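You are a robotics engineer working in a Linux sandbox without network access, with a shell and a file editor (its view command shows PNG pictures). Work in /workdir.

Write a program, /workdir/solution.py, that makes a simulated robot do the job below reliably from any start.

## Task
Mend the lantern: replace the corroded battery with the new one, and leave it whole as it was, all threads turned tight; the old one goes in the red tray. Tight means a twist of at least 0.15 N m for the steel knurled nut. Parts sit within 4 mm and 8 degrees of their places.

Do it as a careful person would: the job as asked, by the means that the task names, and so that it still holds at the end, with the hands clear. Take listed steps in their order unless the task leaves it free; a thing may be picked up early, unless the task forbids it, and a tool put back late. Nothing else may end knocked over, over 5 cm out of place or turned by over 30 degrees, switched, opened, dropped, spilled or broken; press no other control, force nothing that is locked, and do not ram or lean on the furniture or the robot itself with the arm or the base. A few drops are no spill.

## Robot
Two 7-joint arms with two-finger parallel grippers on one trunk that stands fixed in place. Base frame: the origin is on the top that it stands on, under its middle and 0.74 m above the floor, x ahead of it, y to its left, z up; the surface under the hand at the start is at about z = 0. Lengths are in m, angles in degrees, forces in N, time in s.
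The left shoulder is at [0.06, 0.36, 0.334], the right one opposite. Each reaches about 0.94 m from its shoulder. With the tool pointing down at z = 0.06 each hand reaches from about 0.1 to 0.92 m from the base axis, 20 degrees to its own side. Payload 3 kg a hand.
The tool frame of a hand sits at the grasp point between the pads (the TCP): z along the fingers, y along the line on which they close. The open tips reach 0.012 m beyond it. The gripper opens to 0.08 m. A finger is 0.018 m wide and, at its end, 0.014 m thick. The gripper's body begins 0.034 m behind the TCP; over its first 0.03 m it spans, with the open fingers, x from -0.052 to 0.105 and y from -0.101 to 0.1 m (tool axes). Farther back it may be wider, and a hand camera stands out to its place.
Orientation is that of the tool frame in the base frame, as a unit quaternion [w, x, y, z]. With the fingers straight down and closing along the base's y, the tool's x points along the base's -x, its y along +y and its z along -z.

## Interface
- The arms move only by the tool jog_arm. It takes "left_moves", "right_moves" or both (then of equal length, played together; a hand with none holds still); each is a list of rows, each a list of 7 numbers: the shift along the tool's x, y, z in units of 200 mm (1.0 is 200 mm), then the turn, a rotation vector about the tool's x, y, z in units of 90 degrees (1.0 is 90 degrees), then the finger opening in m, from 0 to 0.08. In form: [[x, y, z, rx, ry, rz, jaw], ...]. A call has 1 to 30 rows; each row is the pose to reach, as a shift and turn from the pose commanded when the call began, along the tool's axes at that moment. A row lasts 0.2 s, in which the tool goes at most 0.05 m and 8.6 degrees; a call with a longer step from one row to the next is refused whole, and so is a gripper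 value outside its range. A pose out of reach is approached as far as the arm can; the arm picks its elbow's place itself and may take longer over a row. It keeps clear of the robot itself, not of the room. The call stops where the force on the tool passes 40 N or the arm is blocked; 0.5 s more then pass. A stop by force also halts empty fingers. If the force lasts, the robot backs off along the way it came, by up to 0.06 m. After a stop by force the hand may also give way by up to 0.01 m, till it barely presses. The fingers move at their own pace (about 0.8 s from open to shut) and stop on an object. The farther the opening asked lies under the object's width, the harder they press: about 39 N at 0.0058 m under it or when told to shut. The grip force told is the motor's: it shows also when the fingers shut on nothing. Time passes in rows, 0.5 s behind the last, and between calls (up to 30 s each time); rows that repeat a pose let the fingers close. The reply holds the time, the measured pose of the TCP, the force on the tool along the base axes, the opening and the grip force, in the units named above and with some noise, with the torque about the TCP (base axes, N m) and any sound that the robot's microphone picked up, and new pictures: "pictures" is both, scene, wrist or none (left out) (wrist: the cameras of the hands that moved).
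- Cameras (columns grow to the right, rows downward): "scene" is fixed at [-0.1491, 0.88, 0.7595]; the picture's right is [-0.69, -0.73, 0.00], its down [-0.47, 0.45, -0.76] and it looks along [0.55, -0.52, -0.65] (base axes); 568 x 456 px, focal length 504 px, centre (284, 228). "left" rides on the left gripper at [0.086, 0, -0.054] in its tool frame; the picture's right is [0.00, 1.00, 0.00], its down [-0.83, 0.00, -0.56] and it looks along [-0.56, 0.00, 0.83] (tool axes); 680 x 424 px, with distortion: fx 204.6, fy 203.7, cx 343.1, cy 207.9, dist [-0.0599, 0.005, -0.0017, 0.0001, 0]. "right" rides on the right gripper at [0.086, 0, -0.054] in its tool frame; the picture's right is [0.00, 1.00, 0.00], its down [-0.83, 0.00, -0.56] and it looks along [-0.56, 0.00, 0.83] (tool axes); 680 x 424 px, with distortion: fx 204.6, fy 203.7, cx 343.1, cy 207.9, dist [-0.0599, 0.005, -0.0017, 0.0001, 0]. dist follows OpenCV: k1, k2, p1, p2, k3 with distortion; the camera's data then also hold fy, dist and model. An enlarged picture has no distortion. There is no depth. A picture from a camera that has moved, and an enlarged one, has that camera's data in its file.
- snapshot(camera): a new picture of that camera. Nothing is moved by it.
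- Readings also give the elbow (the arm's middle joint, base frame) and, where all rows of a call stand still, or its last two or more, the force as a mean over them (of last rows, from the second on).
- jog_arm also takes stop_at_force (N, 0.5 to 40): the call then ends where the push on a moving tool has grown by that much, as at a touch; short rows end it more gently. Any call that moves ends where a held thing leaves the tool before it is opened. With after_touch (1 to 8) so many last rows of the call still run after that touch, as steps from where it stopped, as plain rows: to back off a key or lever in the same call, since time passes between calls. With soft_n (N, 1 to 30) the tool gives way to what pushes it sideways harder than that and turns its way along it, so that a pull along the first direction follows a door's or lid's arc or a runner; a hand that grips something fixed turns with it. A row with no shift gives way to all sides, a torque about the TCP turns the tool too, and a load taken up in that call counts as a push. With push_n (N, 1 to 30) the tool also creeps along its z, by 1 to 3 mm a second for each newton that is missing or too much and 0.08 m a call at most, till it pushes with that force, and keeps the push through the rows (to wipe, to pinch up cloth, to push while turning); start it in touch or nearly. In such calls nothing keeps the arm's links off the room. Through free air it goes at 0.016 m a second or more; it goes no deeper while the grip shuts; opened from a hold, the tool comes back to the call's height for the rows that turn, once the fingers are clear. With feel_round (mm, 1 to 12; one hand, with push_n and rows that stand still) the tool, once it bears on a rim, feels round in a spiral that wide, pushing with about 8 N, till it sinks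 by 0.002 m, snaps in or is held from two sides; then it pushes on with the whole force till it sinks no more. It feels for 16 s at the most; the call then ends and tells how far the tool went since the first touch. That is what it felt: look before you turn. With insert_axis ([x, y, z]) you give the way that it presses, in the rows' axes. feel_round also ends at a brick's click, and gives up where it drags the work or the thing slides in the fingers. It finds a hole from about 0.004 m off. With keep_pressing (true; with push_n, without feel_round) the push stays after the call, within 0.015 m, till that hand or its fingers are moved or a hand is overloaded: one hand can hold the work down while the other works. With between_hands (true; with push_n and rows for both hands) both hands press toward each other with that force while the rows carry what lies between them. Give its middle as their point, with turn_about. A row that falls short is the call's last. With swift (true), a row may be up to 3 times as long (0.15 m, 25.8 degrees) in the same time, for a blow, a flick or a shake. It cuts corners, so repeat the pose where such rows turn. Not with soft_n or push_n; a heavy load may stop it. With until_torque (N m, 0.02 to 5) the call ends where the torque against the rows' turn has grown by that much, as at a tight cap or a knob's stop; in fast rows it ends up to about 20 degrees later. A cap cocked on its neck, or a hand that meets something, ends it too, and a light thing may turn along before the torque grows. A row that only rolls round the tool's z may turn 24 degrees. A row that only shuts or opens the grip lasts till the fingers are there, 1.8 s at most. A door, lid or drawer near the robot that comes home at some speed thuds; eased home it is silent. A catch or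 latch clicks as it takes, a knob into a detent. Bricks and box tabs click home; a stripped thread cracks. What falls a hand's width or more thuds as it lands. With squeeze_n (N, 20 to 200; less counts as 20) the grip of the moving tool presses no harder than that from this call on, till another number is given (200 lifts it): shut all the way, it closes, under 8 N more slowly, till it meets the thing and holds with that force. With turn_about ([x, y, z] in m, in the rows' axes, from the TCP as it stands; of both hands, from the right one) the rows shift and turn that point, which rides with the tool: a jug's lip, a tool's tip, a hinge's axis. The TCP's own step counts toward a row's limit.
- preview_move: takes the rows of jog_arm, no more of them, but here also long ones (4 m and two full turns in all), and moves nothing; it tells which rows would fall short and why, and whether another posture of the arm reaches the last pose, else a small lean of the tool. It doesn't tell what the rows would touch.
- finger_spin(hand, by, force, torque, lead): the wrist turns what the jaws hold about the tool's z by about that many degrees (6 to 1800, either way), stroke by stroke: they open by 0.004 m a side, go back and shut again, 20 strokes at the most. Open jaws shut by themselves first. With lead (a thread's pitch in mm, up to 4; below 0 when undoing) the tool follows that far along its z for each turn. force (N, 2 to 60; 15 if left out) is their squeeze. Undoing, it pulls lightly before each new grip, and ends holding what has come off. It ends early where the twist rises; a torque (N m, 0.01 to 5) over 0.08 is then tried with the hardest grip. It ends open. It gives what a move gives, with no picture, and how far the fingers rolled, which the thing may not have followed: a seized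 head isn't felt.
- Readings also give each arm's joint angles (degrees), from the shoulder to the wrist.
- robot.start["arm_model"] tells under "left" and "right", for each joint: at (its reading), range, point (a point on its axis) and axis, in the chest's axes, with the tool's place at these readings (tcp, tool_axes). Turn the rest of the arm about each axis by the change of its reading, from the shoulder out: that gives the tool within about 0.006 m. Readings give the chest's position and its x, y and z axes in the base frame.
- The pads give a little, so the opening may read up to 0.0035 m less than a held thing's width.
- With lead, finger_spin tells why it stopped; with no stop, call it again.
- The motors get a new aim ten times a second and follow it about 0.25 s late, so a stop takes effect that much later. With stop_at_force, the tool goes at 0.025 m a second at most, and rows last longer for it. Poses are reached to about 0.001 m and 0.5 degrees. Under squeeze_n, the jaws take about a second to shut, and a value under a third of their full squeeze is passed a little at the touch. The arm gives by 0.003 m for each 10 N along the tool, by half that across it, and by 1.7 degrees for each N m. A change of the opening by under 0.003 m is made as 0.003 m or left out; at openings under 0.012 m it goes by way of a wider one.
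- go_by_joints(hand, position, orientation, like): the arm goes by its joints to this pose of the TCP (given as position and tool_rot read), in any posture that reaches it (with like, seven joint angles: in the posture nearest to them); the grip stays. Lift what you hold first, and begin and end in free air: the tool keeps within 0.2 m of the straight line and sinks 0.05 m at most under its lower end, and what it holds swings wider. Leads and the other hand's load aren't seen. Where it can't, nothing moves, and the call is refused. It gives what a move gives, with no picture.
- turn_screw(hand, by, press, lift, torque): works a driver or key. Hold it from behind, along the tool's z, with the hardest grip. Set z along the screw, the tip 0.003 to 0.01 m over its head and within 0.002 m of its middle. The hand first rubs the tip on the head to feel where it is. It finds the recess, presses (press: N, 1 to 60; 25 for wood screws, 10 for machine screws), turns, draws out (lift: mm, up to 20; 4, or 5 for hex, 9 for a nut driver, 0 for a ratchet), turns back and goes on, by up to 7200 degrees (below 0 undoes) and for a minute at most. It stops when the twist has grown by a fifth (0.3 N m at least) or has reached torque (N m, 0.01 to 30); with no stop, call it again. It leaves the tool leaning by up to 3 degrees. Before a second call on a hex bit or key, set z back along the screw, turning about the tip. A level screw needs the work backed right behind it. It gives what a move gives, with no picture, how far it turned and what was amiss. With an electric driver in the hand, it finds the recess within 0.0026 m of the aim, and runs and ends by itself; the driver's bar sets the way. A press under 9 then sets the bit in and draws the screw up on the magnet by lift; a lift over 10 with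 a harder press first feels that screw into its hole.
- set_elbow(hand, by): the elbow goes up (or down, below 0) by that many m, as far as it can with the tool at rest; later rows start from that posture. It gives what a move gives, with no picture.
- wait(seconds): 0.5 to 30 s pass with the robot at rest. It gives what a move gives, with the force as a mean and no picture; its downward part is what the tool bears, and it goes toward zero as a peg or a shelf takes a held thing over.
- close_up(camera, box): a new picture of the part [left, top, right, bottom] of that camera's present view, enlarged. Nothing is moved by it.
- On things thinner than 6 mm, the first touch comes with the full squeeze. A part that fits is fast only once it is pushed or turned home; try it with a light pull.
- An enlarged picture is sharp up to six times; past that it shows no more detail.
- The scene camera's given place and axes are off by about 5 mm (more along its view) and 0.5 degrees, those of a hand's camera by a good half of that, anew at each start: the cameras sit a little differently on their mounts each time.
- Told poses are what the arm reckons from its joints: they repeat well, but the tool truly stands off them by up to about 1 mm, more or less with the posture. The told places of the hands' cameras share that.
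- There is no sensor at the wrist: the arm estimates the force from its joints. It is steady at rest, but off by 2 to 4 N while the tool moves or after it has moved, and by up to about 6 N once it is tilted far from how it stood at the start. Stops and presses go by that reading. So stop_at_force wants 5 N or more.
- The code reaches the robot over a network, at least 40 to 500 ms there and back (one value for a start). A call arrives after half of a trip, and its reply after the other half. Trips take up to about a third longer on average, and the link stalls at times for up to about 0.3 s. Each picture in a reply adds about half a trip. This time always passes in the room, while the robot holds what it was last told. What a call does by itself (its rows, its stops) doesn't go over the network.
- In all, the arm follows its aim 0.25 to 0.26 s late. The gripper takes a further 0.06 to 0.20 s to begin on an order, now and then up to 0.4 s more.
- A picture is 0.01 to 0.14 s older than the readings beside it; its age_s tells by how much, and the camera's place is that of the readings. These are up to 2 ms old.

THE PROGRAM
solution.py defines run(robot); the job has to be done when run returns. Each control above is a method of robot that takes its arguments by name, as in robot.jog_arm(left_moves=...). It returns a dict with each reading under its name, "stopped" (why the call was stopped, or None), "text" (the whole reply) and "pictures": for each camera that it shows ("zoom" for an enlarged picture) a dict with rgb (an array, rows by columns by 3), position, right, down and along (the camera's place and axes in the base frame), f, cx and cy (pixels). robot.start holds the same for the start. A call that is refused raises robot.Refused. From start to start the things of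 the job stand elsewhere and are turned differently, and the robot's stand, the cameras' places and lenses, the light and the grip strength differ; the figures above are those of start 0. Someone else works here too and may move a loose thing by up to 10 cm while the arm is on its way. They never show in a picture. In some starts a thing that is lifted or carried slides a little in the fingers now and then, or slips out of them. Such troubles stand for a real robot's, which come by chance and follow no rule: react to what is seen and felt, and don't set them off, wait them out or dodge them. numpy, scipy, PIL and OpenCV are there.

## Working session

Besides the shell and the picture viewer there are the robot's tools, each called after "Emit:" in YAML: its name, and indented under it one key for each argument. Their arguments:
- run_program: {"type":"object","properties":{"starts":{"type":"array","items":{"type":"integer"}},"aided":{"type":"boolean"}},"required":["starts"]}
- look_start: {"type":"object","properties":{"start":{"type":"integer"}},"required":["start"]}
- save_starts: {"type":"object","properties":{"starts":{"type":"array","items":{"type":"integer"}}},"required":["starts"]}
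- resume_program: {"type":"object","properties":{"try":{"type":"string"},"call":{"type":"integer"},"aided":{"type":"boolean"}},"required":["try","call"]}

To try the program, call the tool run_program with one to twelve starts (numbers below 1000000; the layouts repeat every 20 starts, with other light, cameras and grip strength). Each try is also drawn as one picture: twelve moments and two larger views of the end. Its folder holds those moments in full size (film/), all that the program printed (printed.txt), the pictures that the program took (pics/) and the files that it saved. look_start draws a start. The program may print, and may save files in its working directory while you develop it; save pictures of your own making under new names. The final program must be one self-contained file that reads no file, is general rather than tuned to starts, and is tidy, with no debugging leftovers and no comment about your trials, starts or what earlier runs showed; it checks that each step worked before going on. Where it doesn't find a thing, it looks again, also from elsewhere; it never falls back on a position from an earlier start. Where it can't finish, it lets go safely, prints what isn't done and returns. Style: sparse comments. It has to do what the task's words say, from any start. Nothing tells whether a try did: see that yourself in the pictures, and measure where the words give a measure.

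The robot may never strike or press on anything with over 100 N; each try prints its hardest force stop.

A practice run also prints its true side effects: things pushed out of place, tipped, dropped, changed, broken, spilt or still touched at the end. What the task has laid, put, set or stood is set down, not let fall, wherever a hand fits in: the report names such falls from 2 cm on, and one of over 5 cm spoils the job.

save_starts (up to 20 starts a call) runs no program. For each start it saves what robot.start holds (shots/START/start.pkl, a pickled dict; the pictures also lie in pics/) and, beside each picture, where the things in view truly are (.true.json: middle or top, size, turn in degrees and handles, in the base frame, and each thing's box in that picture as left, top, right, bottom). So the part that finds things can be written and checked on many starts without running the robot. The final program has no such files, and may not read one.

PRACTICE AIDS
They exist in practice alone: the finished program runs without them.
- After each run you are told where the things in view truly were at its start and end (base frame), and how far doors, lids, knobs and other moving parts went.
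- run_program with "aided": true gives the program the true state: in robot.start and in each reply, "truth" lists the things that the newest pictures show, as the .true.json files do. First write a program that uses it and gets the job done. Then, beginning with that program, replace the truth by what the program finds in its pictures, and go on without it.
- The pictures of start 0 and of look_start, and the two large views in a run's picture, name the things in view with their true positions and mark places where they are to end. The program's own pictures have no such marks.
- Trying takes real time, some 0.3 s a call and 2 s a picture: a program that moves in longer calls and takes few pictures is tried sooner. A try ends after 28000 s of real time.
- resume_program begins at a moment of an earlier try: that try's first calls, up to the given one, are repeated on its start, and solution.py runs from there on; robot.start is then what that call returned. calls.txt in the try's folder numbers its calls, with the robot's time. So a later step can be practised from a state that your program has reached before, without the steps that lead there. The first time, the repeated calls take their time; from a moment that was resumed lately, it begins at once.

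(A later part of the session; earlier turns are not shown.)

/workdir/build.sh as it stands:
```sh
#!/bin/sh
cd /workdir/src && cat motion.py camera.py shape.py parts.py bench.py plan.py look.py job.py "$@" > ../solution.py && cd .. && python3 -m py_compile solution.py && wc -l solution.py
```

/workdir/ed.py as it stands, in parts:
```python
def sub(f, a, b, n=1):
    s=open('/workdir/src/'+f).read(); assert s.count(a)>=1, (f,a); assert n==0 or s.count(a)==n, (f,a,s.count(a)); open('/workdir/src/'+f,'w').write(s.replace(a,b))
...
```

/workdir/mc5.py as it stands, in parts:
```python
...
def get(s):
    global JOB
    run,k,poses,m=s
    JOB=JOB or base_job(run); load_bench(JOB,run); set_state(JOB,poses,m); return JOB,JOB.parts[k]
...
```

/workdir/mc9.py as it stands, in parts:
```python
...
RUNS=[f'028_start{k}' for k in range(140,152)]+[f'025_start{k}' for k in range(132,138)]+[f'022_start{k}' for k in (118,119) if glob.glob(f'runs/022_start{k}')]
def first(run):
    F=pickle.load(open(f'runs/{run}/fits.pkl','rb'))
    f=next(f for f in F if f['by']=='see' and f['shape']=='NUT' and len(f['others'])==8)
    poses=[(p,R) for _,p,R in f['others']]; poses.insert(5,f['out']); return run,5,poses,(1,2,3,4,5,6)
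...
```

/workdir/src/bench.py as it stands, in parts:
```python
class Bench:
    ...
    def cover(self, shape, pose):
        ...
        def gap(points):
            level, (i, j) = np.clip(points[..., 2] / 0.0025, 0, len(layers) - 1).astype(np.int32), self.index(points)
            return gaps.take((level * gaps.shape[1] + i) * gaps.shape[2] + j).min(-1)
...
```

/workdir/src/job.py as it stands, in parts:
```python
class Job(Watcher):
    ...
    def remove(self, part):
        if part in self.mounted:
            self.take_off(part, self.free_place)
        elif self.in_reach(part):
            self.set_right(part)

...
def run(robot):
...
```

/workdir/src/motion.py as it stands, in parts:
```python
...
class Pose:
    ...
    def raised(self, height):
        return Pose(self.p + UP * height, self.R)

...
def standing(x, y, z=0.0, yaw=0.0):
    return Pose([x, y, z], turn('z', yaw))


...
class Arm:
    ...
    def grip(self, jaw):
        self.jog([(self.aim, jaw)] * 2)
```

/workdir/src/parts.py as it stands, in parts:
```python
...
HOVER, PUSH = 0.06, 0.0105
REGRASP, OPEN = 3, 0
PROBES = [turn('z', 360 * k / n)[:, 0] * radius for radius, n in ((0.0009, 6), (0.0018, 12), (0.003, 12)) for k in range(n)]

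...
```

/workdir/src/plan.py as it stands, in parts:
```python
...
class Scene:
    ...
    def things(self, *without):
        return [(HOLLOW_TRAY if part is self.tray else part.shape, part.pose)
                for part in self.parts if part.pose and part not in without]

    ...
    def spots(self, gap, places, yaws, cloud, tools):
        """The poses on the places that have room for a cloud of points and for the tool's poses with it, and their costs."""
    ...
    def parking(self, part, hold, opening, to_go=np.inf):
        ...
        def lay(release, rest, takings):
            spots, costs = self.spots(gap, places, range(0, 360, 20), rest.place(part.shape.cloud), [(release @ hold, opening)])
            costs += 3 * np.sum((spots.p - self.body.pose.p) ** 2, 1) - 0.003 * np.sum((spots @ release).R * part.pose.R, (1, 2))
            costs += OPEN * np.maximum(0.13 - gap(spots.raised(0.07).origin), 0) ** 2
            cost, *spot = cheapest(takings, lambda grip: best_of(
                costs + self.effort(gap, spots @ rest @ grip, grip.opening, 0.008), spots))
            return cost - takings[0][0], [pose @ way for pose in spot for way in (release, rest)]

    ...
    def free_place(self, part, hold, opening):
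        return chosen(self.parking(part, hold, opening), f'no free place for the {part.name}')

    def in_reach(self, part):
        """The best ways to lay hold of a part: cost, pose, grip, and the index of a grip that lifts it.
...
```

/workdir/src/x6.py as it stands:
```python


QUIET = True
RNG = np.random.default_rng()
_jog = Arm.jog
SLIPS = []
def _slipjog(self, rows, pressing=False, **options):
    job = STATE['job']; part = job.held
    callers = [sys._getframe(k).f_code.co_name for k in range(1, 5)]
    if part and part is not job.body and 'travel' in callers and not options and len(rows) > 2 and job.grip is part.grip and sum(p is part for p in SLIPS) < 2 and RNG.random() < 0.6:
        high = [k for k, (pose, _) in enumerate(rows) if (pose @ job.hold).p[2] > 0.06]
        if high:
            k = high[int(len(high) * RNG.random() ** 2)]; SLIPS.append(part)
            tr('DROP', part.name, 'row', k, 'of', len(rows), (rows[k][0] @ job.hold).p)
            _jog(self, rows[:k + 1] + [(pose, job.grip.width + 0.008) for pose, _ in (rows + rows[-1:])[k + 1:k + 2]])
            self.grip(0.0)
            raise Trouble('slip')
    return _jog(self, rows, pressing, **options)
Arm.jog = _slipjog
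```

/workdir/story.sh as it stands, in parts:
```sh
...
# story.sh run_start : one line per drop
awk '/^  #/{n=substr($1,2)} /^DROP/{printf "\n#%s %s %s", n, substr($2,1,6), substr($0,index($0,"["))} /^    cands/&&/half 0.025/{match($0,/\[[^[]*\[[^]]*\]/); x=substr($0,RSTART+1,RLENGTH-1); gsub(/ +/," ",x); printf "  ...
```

View /workdir/v/open100.png

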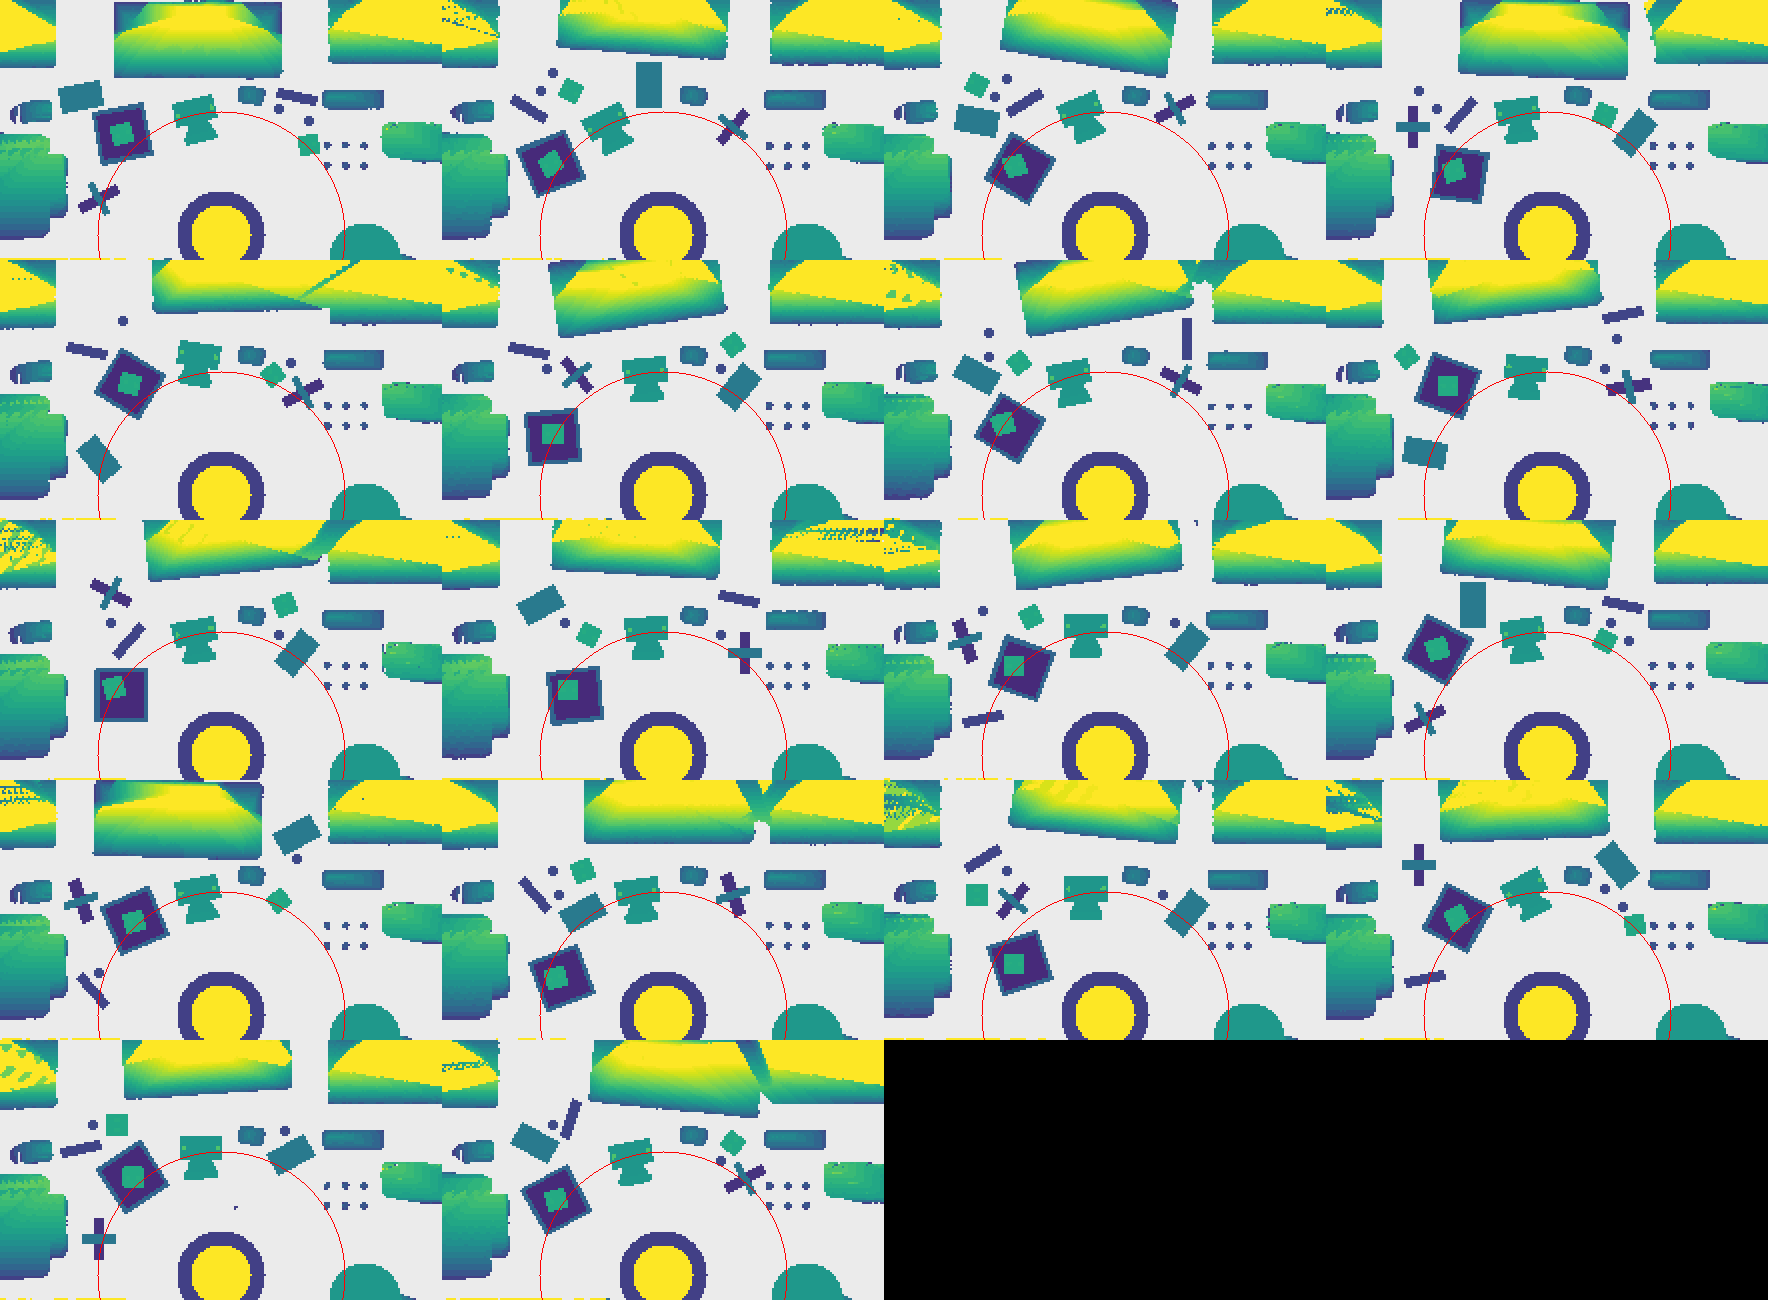

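```bash
cd /workdir && python3 - <<'E'
from ed import *
sub('plan.py',"            costs += OPEN * np.maximum(0.13 - gap(spots.raised(0.07).origin), 0) ** 2\n","")
sub('parts.py',"REGRASP, OPEN = 3, 0\n","REGRASP = 3\n")
E
cat > t18.py <<'E'
from mc9 import *
def one(run):
    job,_=get(first(run)); rng=np.random.default_rng(int(run[-3:])); out=[]
    for part in (*job.nuts,job.handle):
        part.pose=job.free_place(part,part.grip,part.grip.opening)[1]; job.mounted.remove(part)
    keep=part.pose; h=np.max([job.bench.height,*[job.bench.cover(*t) for t in job.things(part)]],0)
    for r,rest in enumerate(part.rests):
        n=0
        while n<4:
            part.pose=standing(*(keep.p[:2]+rng.normal(0,0.035,2)),0,rng.uniform(0,360))@rest
            if np.any(h[job.bench.cover(part.shape,part.pose)>0]>0): continue
            out.append(bool(job.in_reach(part))); n+=1
    return out
O=np.array(Pool(2).map(one,RUNS)).reshape(len(RUNS),5,4); print(O.mean((0,2)),O.mean((1,2)))
E
export OMP_NUM_THREADS=1 OPENBLAS_NUM_THREADS=1; timeout 570 python3 t18.py
```

```text
[0.9861 0.9583 0.8611 0.9028 0.9444] [0.95 1.   1.   0.95 0.95 0.85 1.   0.8  1.   0.85 1.   1.   0.8  1.   0.85 0.9  0.85 1.  ]
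```

```bash
cd /workdir && sed -i 's/sum(p is part for p in SLIPS) < 2 and RNG.random() < 0.6/sum(p is part for p in SLIPS) < 1 and RNG.random() < 0.4/' src/x6.py && sed -i 's|/^    grip \[1-9\]/{printf " G"}|/^    grip regrasp/{printf " G"} /^    grip skew/{printf " K"} /^MOVE_LANTERN/{printf " ML"}|' story.sh && ./build.sh trace.py x6.py
```

```text
1671 solution.py
```

Emit:
run_program:
  starts: [152,153,154,155,158,159]
  aided: true

```text
start 152: the program ran to its end; ended at 3062 s after 1126 calls; force stops 0; side effects: ln old was dropped, not set down; picture: runs/029_start152/film.png
truly, at the start (base frame, m): orange lantern middle [0.299, 0.413, 0.074], turned -79.0 degrees; new battery middle [0.331, 0.223, 0.053], turned -84.0 degrees; lantern hood middle [0.321, 0.417, 0.101], turned -79.0 degrees; lantern handle middle [0.321, 0.417, 0.147], turned -79.0 degrees; steel knurled nut middle [0.313, 0.459, 0.138], turned -79.0 degrees; steel knurled nut middle [0.329, 0.375, 0.138], turned -79.0 degrees; scrap tray top [0.295, 0.578, 0.004], turned -67.0 degrees; leaflet middle [0.549, 0.467, 0.133], turned -91.0 degrees; leaflet middle [0.582, -0.12, 0.133], turned -90.0 degrees; long valve cover middle [0.398, 0.03, 0.007], turned -90.0 degrees; red bolt carton middle [0.408, 0.284, 0.01], turned -98.0 degrees; red tray middle [0.295, 0.578, 0.015], turned -67.0 degrees; rubber valve cap middle [0.283, 0.094, 0.006], turned -90.0 degrees; rubber valve cap middle [0.283, 0.048, 0.006], turned -90.0 degrees; rubber valve cap middle [0.283, 0.002, 0.006], turned -90.0 degrees; refilled battery middle [0.298, -0.12, 0.058], turned -90.0 degrees
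truly, at the end (base frame, m): orange lantern middle [0.351, 0.409, 0.074], turned -85.0 degrees; new battery middle [0.331, 0.223, 0.053], turned -84.0 degrees; contact bridge middle [0.44, 0.358, 0.006], turned -90.0 degrees; lantern hood middle [0.375, 0.71, 0.024], turned 100.0 degrees; lantern handle middle [0.135, 0.68, 0.022], turned -40.0 degrees; steel knurled nut middle [0.261, 0.611, 0.011], turned -152.0 degrees; steel knurled nut middle [0.45, 0.171, 0.007], turned 128.0 degrees; corroded battery middle [0.373, 0.41, 0.058], turned -85.0 degrees; scrap tray top [0.295, 0.578, 0.004], turned -67.0 degrees; plate pack middle [0.371, -0.416, 0.06], turned -90.0 degrees; plate pack middle [0.371, -0.478, 0.06], turned -90.0 degrees; plate pack middle [0.265, -0.416, 0.06], turned -90.0 degrees; plate pack middle [0.265, -0.478, 0.06], turned -90.0 degrees; long valve cover middle [0.398, 0.03, 0.007], turned -90.0 degrees; rubber valve cap middle [0.283, 0.094, 0.006], turned -90.0 degrees; drying board middle [0.318, -0.478, 0.01], turned -90.0 degrees
truly, parts that move: flat brown box inner wall turns from 90 (shut) to 0 (open) degrees: 0 at the start, 0 to 0 on the way, 0 at the end; flat brown box right front ear turns from 90 (shut) to 0 (open) degrees: -0 at the start, -0 to -0 on the way, -0 at the end; flat brown box wall top turns from 90 (shut) to 0 (open) degrees: -0 at the start, -0 to -0 on the way, -0 at the end; flat brown box front wall turns from 90 (shut) to 0 (open) degrees: -0 at the start, -0 to -0 on the way, -0 at the end; flat brown box right side turns from 90 (shut) to 0 (open) degrees: -0 at the start, -0 to -0 on the way, -0 at the end; flat brown box left front ear turns from 90 (shut) to 0 (open) degrees: -0 at the start, -0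 to -0 on the way, -0 at the end; flat brown box back wall turns from 90 (shut) to 0 (open) degrees: -0 at the start, -0 to -0 on the way, -0 at the end; flat brown box left side turns from 90 (shut) to 0 (open) degrees: -0 at the start, -0 to -0 on the way, -0 at the end
Stopped: the corroded battery is nowhere to be seen. Not done: put the corroded battery in the tray; fit the new battery; fit the contact bridge; fit the hood; fit the handle; fit and tighten the nuts; stand the lantern back; lift the hand clear
t=3062 calls=1126

start 153: the program ran to its end; ended at 1392 s after 580 calls; force stops 0; side effects: none; picture: runs/029_start153/film.png
truly, at the start (base frame, m): orange lantern middle [0.286, 0.422, 0.074], turned -92.0 degrees; new battery middle [0.234, 0.224, 0.053], turned -85.0 degrees; lantern hood middle [0.309, 0.422, 0.101], turned -92.0 degrees; lantern handle middle [0.309, 0.422, 0.147], turned -92.0 degrees; steel knurled nut middle [0.31, 0.465, 0.138], turned -92.0 degrees; steel knurled nut middle [0.307, 0.379, 0.138], turned -92.0 degrees; scrap tray top [0.151, 0.612, 0.004], turned -69.0 degrees; leaflet middle [0.582, -0.12, 0.133], turned -90.0 degrees; long valve cover middle [0.398, 0.03, 0.007], turned -90.0 degrees; refilled battery middle [0.298, -0.12, 0.058], turned -90.0 degrees; leaflet middle [0.583, 0.347, 0.133], turned -90.0 degrees; rubber valve cap middle [0.283, 0.048, 0.006], turned -90.0 degrees; rubber valve cap middle [0.283, 0.002, 0.006], turned -90.0 degrees; rubber valve cap middle [0.283, 0.094, 0.006], turned -90.0 degrees; rubber valve cap middle [0.233, 0.048, 0.006], turned -90.0 degrees; rubber valve cap middle [0.233, 0.002, 0.006], turned -90.0 degrees
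truly, at the end (base frame, m): orange lantern middle [0.349, 0.415, 0.074], turned -74.0 degrees; new battery middle [0.371, 0.421, 0.058], turned -74.0 degrees; contact bridge middle [0.425, 0.573, 0.011], turned 99.0 degrees; lantern hood middle [0.336, 0.193, 0.024], turned 140.0 degrees; lantern handle middle [0.437, 0.602, 0.022], turned -166.0 degrees; steel knurled nut middle [0.33, 0.62, 0.007], turned 106.0 degrees; steel knurled nut middle [0.354, 0.318, 0.007], turned -74.0 degrees; corroded battery middle [0.156, 0.632, 0.057], turned -77.0 degrees; scrap tray top [0.151, 0.612, 0.004], turned -69.0 degrees; plate pack middle [0.371, -0.416, 0.06], turned -90.0 degrees; plate pack middle [0.371, -0.478, 0.06], turned -90.0 degrees; plate pack middle [0.265, -0.416, 0.06], turned -90.0 degrees; plate pack middle [0.265, -0.478, 0.06], turned -90.0 degrees; flat brown box right front ear middle [0.288, 0.821, 0.002], turned to -0.0 degrees (shut 90.0, open 0.0); blue gauge carton middle [0.368, 0.82, 0.01], turned -86.0 degrees; flat brown box inner wall middle [0.183, 0.77, 0.002], turned to 0.0 degrees (shut 90.0, open 0.0)
truly, parts that move: flat brown box inner wall turns from 90 (shut) to 0 (open) degrees: 0 at the start, 0 to 0 on the way, 0 at the end; flat brown box right front ear turns from 90 (shut) to 0 (open) degrees: -0 at the start, -0 to -0 on the way, -0 at the end; flat brown box wall top turns from 90 (shut) to 0 (open) degrees: -0 at the start, -0 to -0 on the way, -0 at the end; flat brown box front wall turns from 90 (shut) to 0 (open) degrees: -0 at the start, -0 to -0 on the way, -0 at the end; flat brown box right side turns from 90 (shut) to 0 (open) degrees: -0 at the start, -0 to -0 on the way, -0 at the end; flat brown box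 left front ear turns from 90 (shut) to 0 (open) degrees: -0 at the start, -0 to -0 on the way, -0 at the end
Stopped: the contact bridge is out of reach. Not done: fit the contact bridge; fit the hood; fit the handle; fit and tighten the nuts; stand the lantern back; lift the hand clear
t=1392 calls=580

start 154: the program ran to its end; ended at 961 s after 466 calls; force stops 0; side effects: none; picture: runs/029_start154/film.png
truly, at the start (base frame, m): orange lantern middle [0.272, 0.408, 0.074], turned -89.0 degrees; new battery middle [0.196, 0.293, 0.053], turned -72.0 degrees; lantern hood middle [0.295, 0.409, 0.101], turned -89.0 degrees; lantern handle middle [0.295, 0.409, 0.147], turned -89.0 degrees; steel knurled nut middle [0.295, 0.452, 0.138], turned -89.0 degrees; steel knurled nut middle [0.296, 0.366, 0.138], turned -89.0 degrees; scrap tray top [0.187, 0.575, 0.004], turned -71.0 degrees; leaflet middle [0.582, -0.12, 0.133], turned -90.0 degrees; long valve cover middle [0.398, 0.03, 0.007], turned -90.0 degrees; leaflet middle [0.601, 0.381, 0.133], turned -96.0 degrees; refilled battery middle [0.298, -0.12, 0.058], turned -90.0 degrees; rubber valve cap middle [0.283, 0.048, 0.006], turned -90.0 degrees; rubber valve cap middle [0.283, 0.002, 0.006], turned -90.0 degrees; rubber valve cap middle [0.283, 0.094, 0.006], turned -90.0 degrees; red bolt carton middle [0.408, 0.284, 0.01], turned -98.0 degrees; red tray middle [0.187, 0.575, 0.015], turned -71.0 degrees
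truly, at the end (base frame, m): orange lantern middle [0.358, 0.407, 0.074], turned -84.0 degrees; new battery middle [0.381, 0.41, 0.058], turned -84.0 degrees; contact bridge middle [0.381, 0.411, 0.111], turned -84.0 degrees; lantern hood middle [0.381, 0.41, 0.102], turned -84.0 degrees; lantern handle middle [0.463, 0.398, 0.022], turned -83.0 degrees; steel knurled nut middle [0.449, 0.606, 0.007], turned 135.0 degrees; steel knurled nut middle [0.36, 0.215, 0.007], turned 76.0 degrees; corroded battery middle [0.193, 0.592, 0.057], turned -100.0 degrees; scrap tray top [0.187, 0.575, 0.004], turned -71.0 degrees; plate pack middle [0.371, -0.416, 0.06], turned -90.0 degrees; plate pack middle [0.371, -0.478, 0.06], turned -90.0 degrees; plate pack middle [0.265, -0.416, 0.06], turned -90.0 degrees; plate pack middle [0.265, -0.478, 0.06], turned -90.0 degrees; drying board middle [0.318, -0.478, 0.01], turned -90.0 degrees
truly, parts that move: flat brown box inner wall turns from 90 (shut) to 0 (open) degrees: 0 at the start, 0 to 0 on the way, 0 at the end; flat brown box right front ear turns from 90 (shut) to 0 (open) degrees: -0 at the start, -0 to -0 on the way, -0 at the end; flat brown box wall top turns from 90 (shut) to 0 (open) degrees: -0 at the start, -0 to -0 on the way, -0 at the end; flat brown box front wall turns from 90 (shut) to 0 (open) degrees: -0 at the start, -0 to -0 on the way, -0 at the end; flat brown box right side turns from 90 (shut) to 0 (open) degrees: -0 at the start, -0 to -0 on the way, -0 at the end
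Stopped: the handle is out of reach. Not done: fit the handle; fit and tighten the nuts; stand the lantern back; lift the hand clear
t=961 calls=466

start 155: the program ran to its end; ended at 1006 s after 458 calls; force stops 0; side effects: ln old was dropped, not set down; picture: runs/029_start155/film.png
truly, at the start (base frame, m): orange lantern middle [0.23, 0.386, 0.074], turned -63.0 degrees; new battery middle [0.21, 0.269, 0.053], turned -88.0 degrees; lantern hood middle [0.251, 0.396, 0.101], turned -63.0 degrees; lantern handle middle [0.251, 0.396, 0.147], turned -63.0 degrees; steel knurled nut middle [0.232, 0.434, 0.138], turned -63.0 degrees; steel knurled nut middle [0.27, 0.358, 0.138], turned -63.0 degrees; scrap tray top [0.302, 0.586, 0.004], turned -119.0 degrees; leaflet middle [0.582, -0.12, 0.133], turned -90.0 degrees; leaflet middle [0.593, 0.418, 0.133], turned -88.0 degrees; long valve cover middle [0.398, 0.03, 0.007], turned -90.0 degrees; red tray middle [0.302, 0.586, 0.015], turned -119.0 degrees; red bolt carton middle [0.408, 0.284, 0.01], turned -98.0 degrees; rubber valve cap middle [0.283, 0.094, 0.006], turned -90.0 degrees; rubber valve cap middle [0.283, 0.048, 0.006], turned -90.0 degrees; rubber valve cap middle [0.283, 0.002, 0.006], turned -90.0 degrees; refilled battery middle [0.298, -0.12, 0.058], turned -90.0 degrees
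truly, at the end (base frame, m): orange lantern middle [0.353, 0.412, 0.074], turned -86.0 degrees; new battery middle [0.165, 0.265, 0.053], turned -73.0 degrees; contact bridge middle [0.451, 0.171, 0.006], turned -100.0 degrees; lantern hood middle [0.42, 0.696, 0.024], turned -80.0 degrees; lantern handle middle [0.331, 0.14, 0.022], turned -80.0 degrees; steel knurled nut middle [0.376, 0.201, 0.007], turned 162.0 degrees; steel knurled nut middle [0.321, 0.265, 0.011], turned 133.0 degrees; corroded battery middle [0.244, 0.272, 0.024], turned -157.0 degrees; scrap tray top [0.302, 0.586, 0.004], turned -119.0 degrees; plate pack middle [0.371, -0.416, 0.06], turned -90.0 degrees; plate pack middle [0.371, -0.478, 0.06], turned -90.0 degrees; plate pack middle [0.265, -0.416, 0.06], turned -90.0 degrees; plate pack middle [0.265, -0.478, 0.06], turned -90.0 degrees; drying board middle [0.318, -0.478, 0.01], turned -90.0 degrees
truly, parts that move: flat brown box inner wall turns from 90 (shut) to 0 (open) degrees: 0 at the start, 0 to 0 on the way, 0 at the end; flat brown box right front ear turns from 90 (shut) to 0 (open) degrees: -0 at the start, -0 to -0 on the way, -0 at the end; flat brown box wall top turns from 90 (shut) to 0 (open) degrees: -0 at the start, -0 to -0 on the way, -0 at the end; flat brown box front wall turns from 90 (shut) to 0 (open) degrees: -0 at the start, -0 to -0 on the way, -0 at the end; flat brown box right side turns from 90 (shut) to 0 (open) degrees: -0 at the start, -0 to -0 on the way, -0 at the end; flat brown box right back ear turns from 90 (shut) to 0 (open) degrees: 0 at the start, 0 to 0 on the way, 0 at the end
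Stopped: the corroded battery is out of reach. Not done: put the corroded battery in the tray; fit the new battery; fit the contact bridge; fit the hood; fit the handle; fit and tighten the nuts; stand the lantern back; lift the hand clear
t=1006 calls=458

start 158: the program ran to its end; ended at 2269 s after 947 calls; force stops 0; side effects: none; picture: runs/029_start158/film.png
truly, at the start (base frame, m): orange lantern middle [0.246, 0.354, 0.074], turned -71.0 degrees; new battery middle [0.276, 0.231, 0.053], turned -122.0 degrees; lantern hood middle [0.268, 0.362, 0.101], turned -71.0 degrees; lantern handle middle [0.268, 0.362, 0.147], turned -71.0 degrees; steel knurled nut middle [0.254, 0.402, 0.138], turned -71.0 degrees; steel knurled nut middle [0.282, 0.321, 0.138], turned -71.0 degrees; scrap tray top [0.302, 0.508, 0.004], turned -89.0 degrees; leaflet middle [0.582, -0.12, 0.133], turned -90.0 degrees; long valve cover middle [0.398, 0.03, 0.007], turned -90.0 degrees; leaflet middle [0.604, 0.448, 0.133], turned -92.0 degrees; red tray middle [0.302, 0.508, 0.015], turned -89.0 degrees; refilled battery middle [0.298, -0.12, 0.058], turned -90.0 degrees; rubber valve cap middle [0.283, 0.048, 0.006], turned -90.0 degrees; rubber valve cap middle [0.283, 0.002, 0.006], turned -90.0 degrees; rubber valve cap middle [0.283, 0.094, 0.006], turned -90.0 degrees
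truly, at the end (base frame, m): orange lantern middle [0.249, 0.355, 0.074], turned -71.0 degrees; new battery middle [0.272, 0.363, 0.058], turned -71.0 degrees; lantern hood middle [0.27, 0.362, 0.101], turned -71.0 degrees; lantern handle middle [0.27, 0.363, 0.147], turned -71.0 degrees; steel knurled nut middle [0.257, 0.404, 0.138], turned 90.0 degrees; steel knurled nut middle [0.285, 0.322, 0.138], turned 106.0 degrees; corroded battery middle [0.322, 0.545, 0.057], turned -38.0 degrees; red bolt carton middle [0.409, 0.284, 0.01], turned -96.0 degrees; red tray middle [0.304, 0.525, 0.015], turned -83.0 degrees; plate pack middle [0.371, -0.416, 0.06], turned -90.0 degrees; plate pack middle [0.371, -0.478, 0.06], turned -90.0 degrees; plate pack middle [0.265, -0.416, 0.06], turned -90.0 degrees; plate pack middle [0.265, -0.478, 0.06], turned -90.0 degrees; leaflet middle [0.604, 0.448, 0.133], turned -92.0 degrees; drying board middle [0.318, -0.478, 0.01], turned -90.0 degrees; rubber valve cap middle [0.283, 0.094, 0.006], turned -90.0 degrees
truly, parts that move: flat brown box inner wall turns from 90 (shut) to 0 (open) degrees: 0 at the start, 0 to 0 on the way, 0 at the end; flat brown box right front ear turns from 90 (shut) to 0 (open) degrees: -0 at the start, -0 to -0 on the way, -0 at the end; flat brown box wall top turns from 90 (shut) to 0 (open) degrees: -0 at the start, -0 to -0 on the way, -0 at the end; flat brown box left front ear turns from 90 (shut) to 0 (open) degrees: -0 at the start, -0 to -0 on the way, -0 at the end; flat brown box right side turns from 90 (shut) to 0 (open) degrees: -0 at the start, -0 to -0 on the way, -0 at the end; flat brown box front wall turns from 90 (shut) to 0 (open) degrees: -0 at the start, -0 to -0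 on the way, -0 at the end; flat brown box left side turns from 90 (shut) to 0 (open) degrees: -0 at the start, -0 to -0 on the way, -0 at the end
t=2268 calls=947

start 159: the program ran to its end; ended at 1528 s after 650 calls; force stops 0; side effects: none; picture: runs/029_start159/film.png
truly, at the start (base frame, m): orange lantern middle [0.235, 0.379, 0.074], turned -84.0 degrees; new battery middle [0.209, 0.224, 0.053], turned -120.0 degrees; lantern hood middle [0.258, 0.381, 0.101], turned -84.0 degrees; lantern handle middle [0.258, 0.381, 0.147], turned -84.0 degrees; steel knurled nut middle [0.253, 0.424, 0.138], turned -84.0 degrees; steel knurled nut middle [0.263, 0.339, 0.138], turned -84.0 degrees; scrap tray top [0.272, 0.555, 0.004], turned -92.0 degrees; leaflet middle [0.582, -0.12, 0.133], turned -90.0 degrees; long valve cover middle [0.398, 0.03, 0.007], turned -90.0 degrees; leaflet middle [0.57, 0.365, 0.133], turned -85.0 degrees; red bolt carton middle [0.408, 0.284, 0.01], turned -98.0 degrees; rubber valve cap middle [0.283, 0.094, 0.006], turned -90.0 degrees; rubber valve cap middle [0.283, 0.048, 0.006], turned -90.0 degrees; red tray middle [0.272, 0.555, 0.015], turned -92.0 degrees; rubber valve cap middle [0.283, 0.002, 0.006], turned -90.0 degrees; refilled battery middle [0.298, -0.12, 0.058], turned -90.0 degrees
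truly, at the end (base frame, m): orange lantern middle [0.236, 0.379, 0.074], turned -84.0 degrees; lantern hood middle [0.258, 0.383, 0.101], turned -84.0 degrees; lantern handle middle [0.258, 0.382, 0.147], turned -84.0 degrees; steel knurled nut middle [0.254, 0.425, 0.138], turned 14.0 degrees; steel knurled nut middle [0.263, 0.339, 0.138], turned 115.0 degrees; corroded battery middle [0.294, 0.573, 0.057], turned -89.0 degrees; scrap tray top [0.272, 0.555, 0.004], turned -92.0 degrees; red bolt carton middle [0.408, 0.284, 0.01], turned -98.0 degrees; red tray middle [0.272, 0.555, 0.015], turned -92.0 degrees; leaflet middle [0.57, 0.365, 0.133], turned -85.0 degrees; plate pack middle [0.371, -0.416, 0.06], turned -90.0 degrees; plate pack middle [0.371, -0.478, 0.06], turned -90.0 degrees; plate pack middle [0.265, -0.416, 0.06], turned -90.0 degrees; plate pack middle [0.265, -0.478, 0.06], turned -90.0 degrees; drying board middle [0.318, -0.478, 0.01], turned -90.0 degrees; rubber valve cap middle [0.283, 0.094, 0.006], turned -90.0 degrees
truly, parts that move: flat brown box inner wall turns from 90 (shut) to 0 (open) degrees: 0 at the start, 0 to 0 on the way, 0 at the end; flat brown box right front ear turns from 90 (shut) to 0 (open) degrees: -0 at the start, -0 to -0 on the way, -0 at the end; flat brown box wall top turns from 90 (shut) to 0 (open) degrees: -0 at the start, -0 to -0 on the way, -0 at the end; flat brown box front wall turns from 90 (shut) to 0 (open) degrees: -0 at the start, -0 to -0 on the way, -0 at the end; flat brown box right side turns from 90 (shut) to 0 (open) degrees: -0 at the start, -0 to -0 on the way, -0 at the end; flat brown box left side turns from 90 (shut) to 0 (open) degrees: -0 at the start, -0 to -0 on the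 way, -0 at the end; flat brown box left front ear turns from 90 (shut) to 0 (open) degrees: -0 at the start, -0 to -0 on the way, -0 at the end
t=1528 calls=650
```

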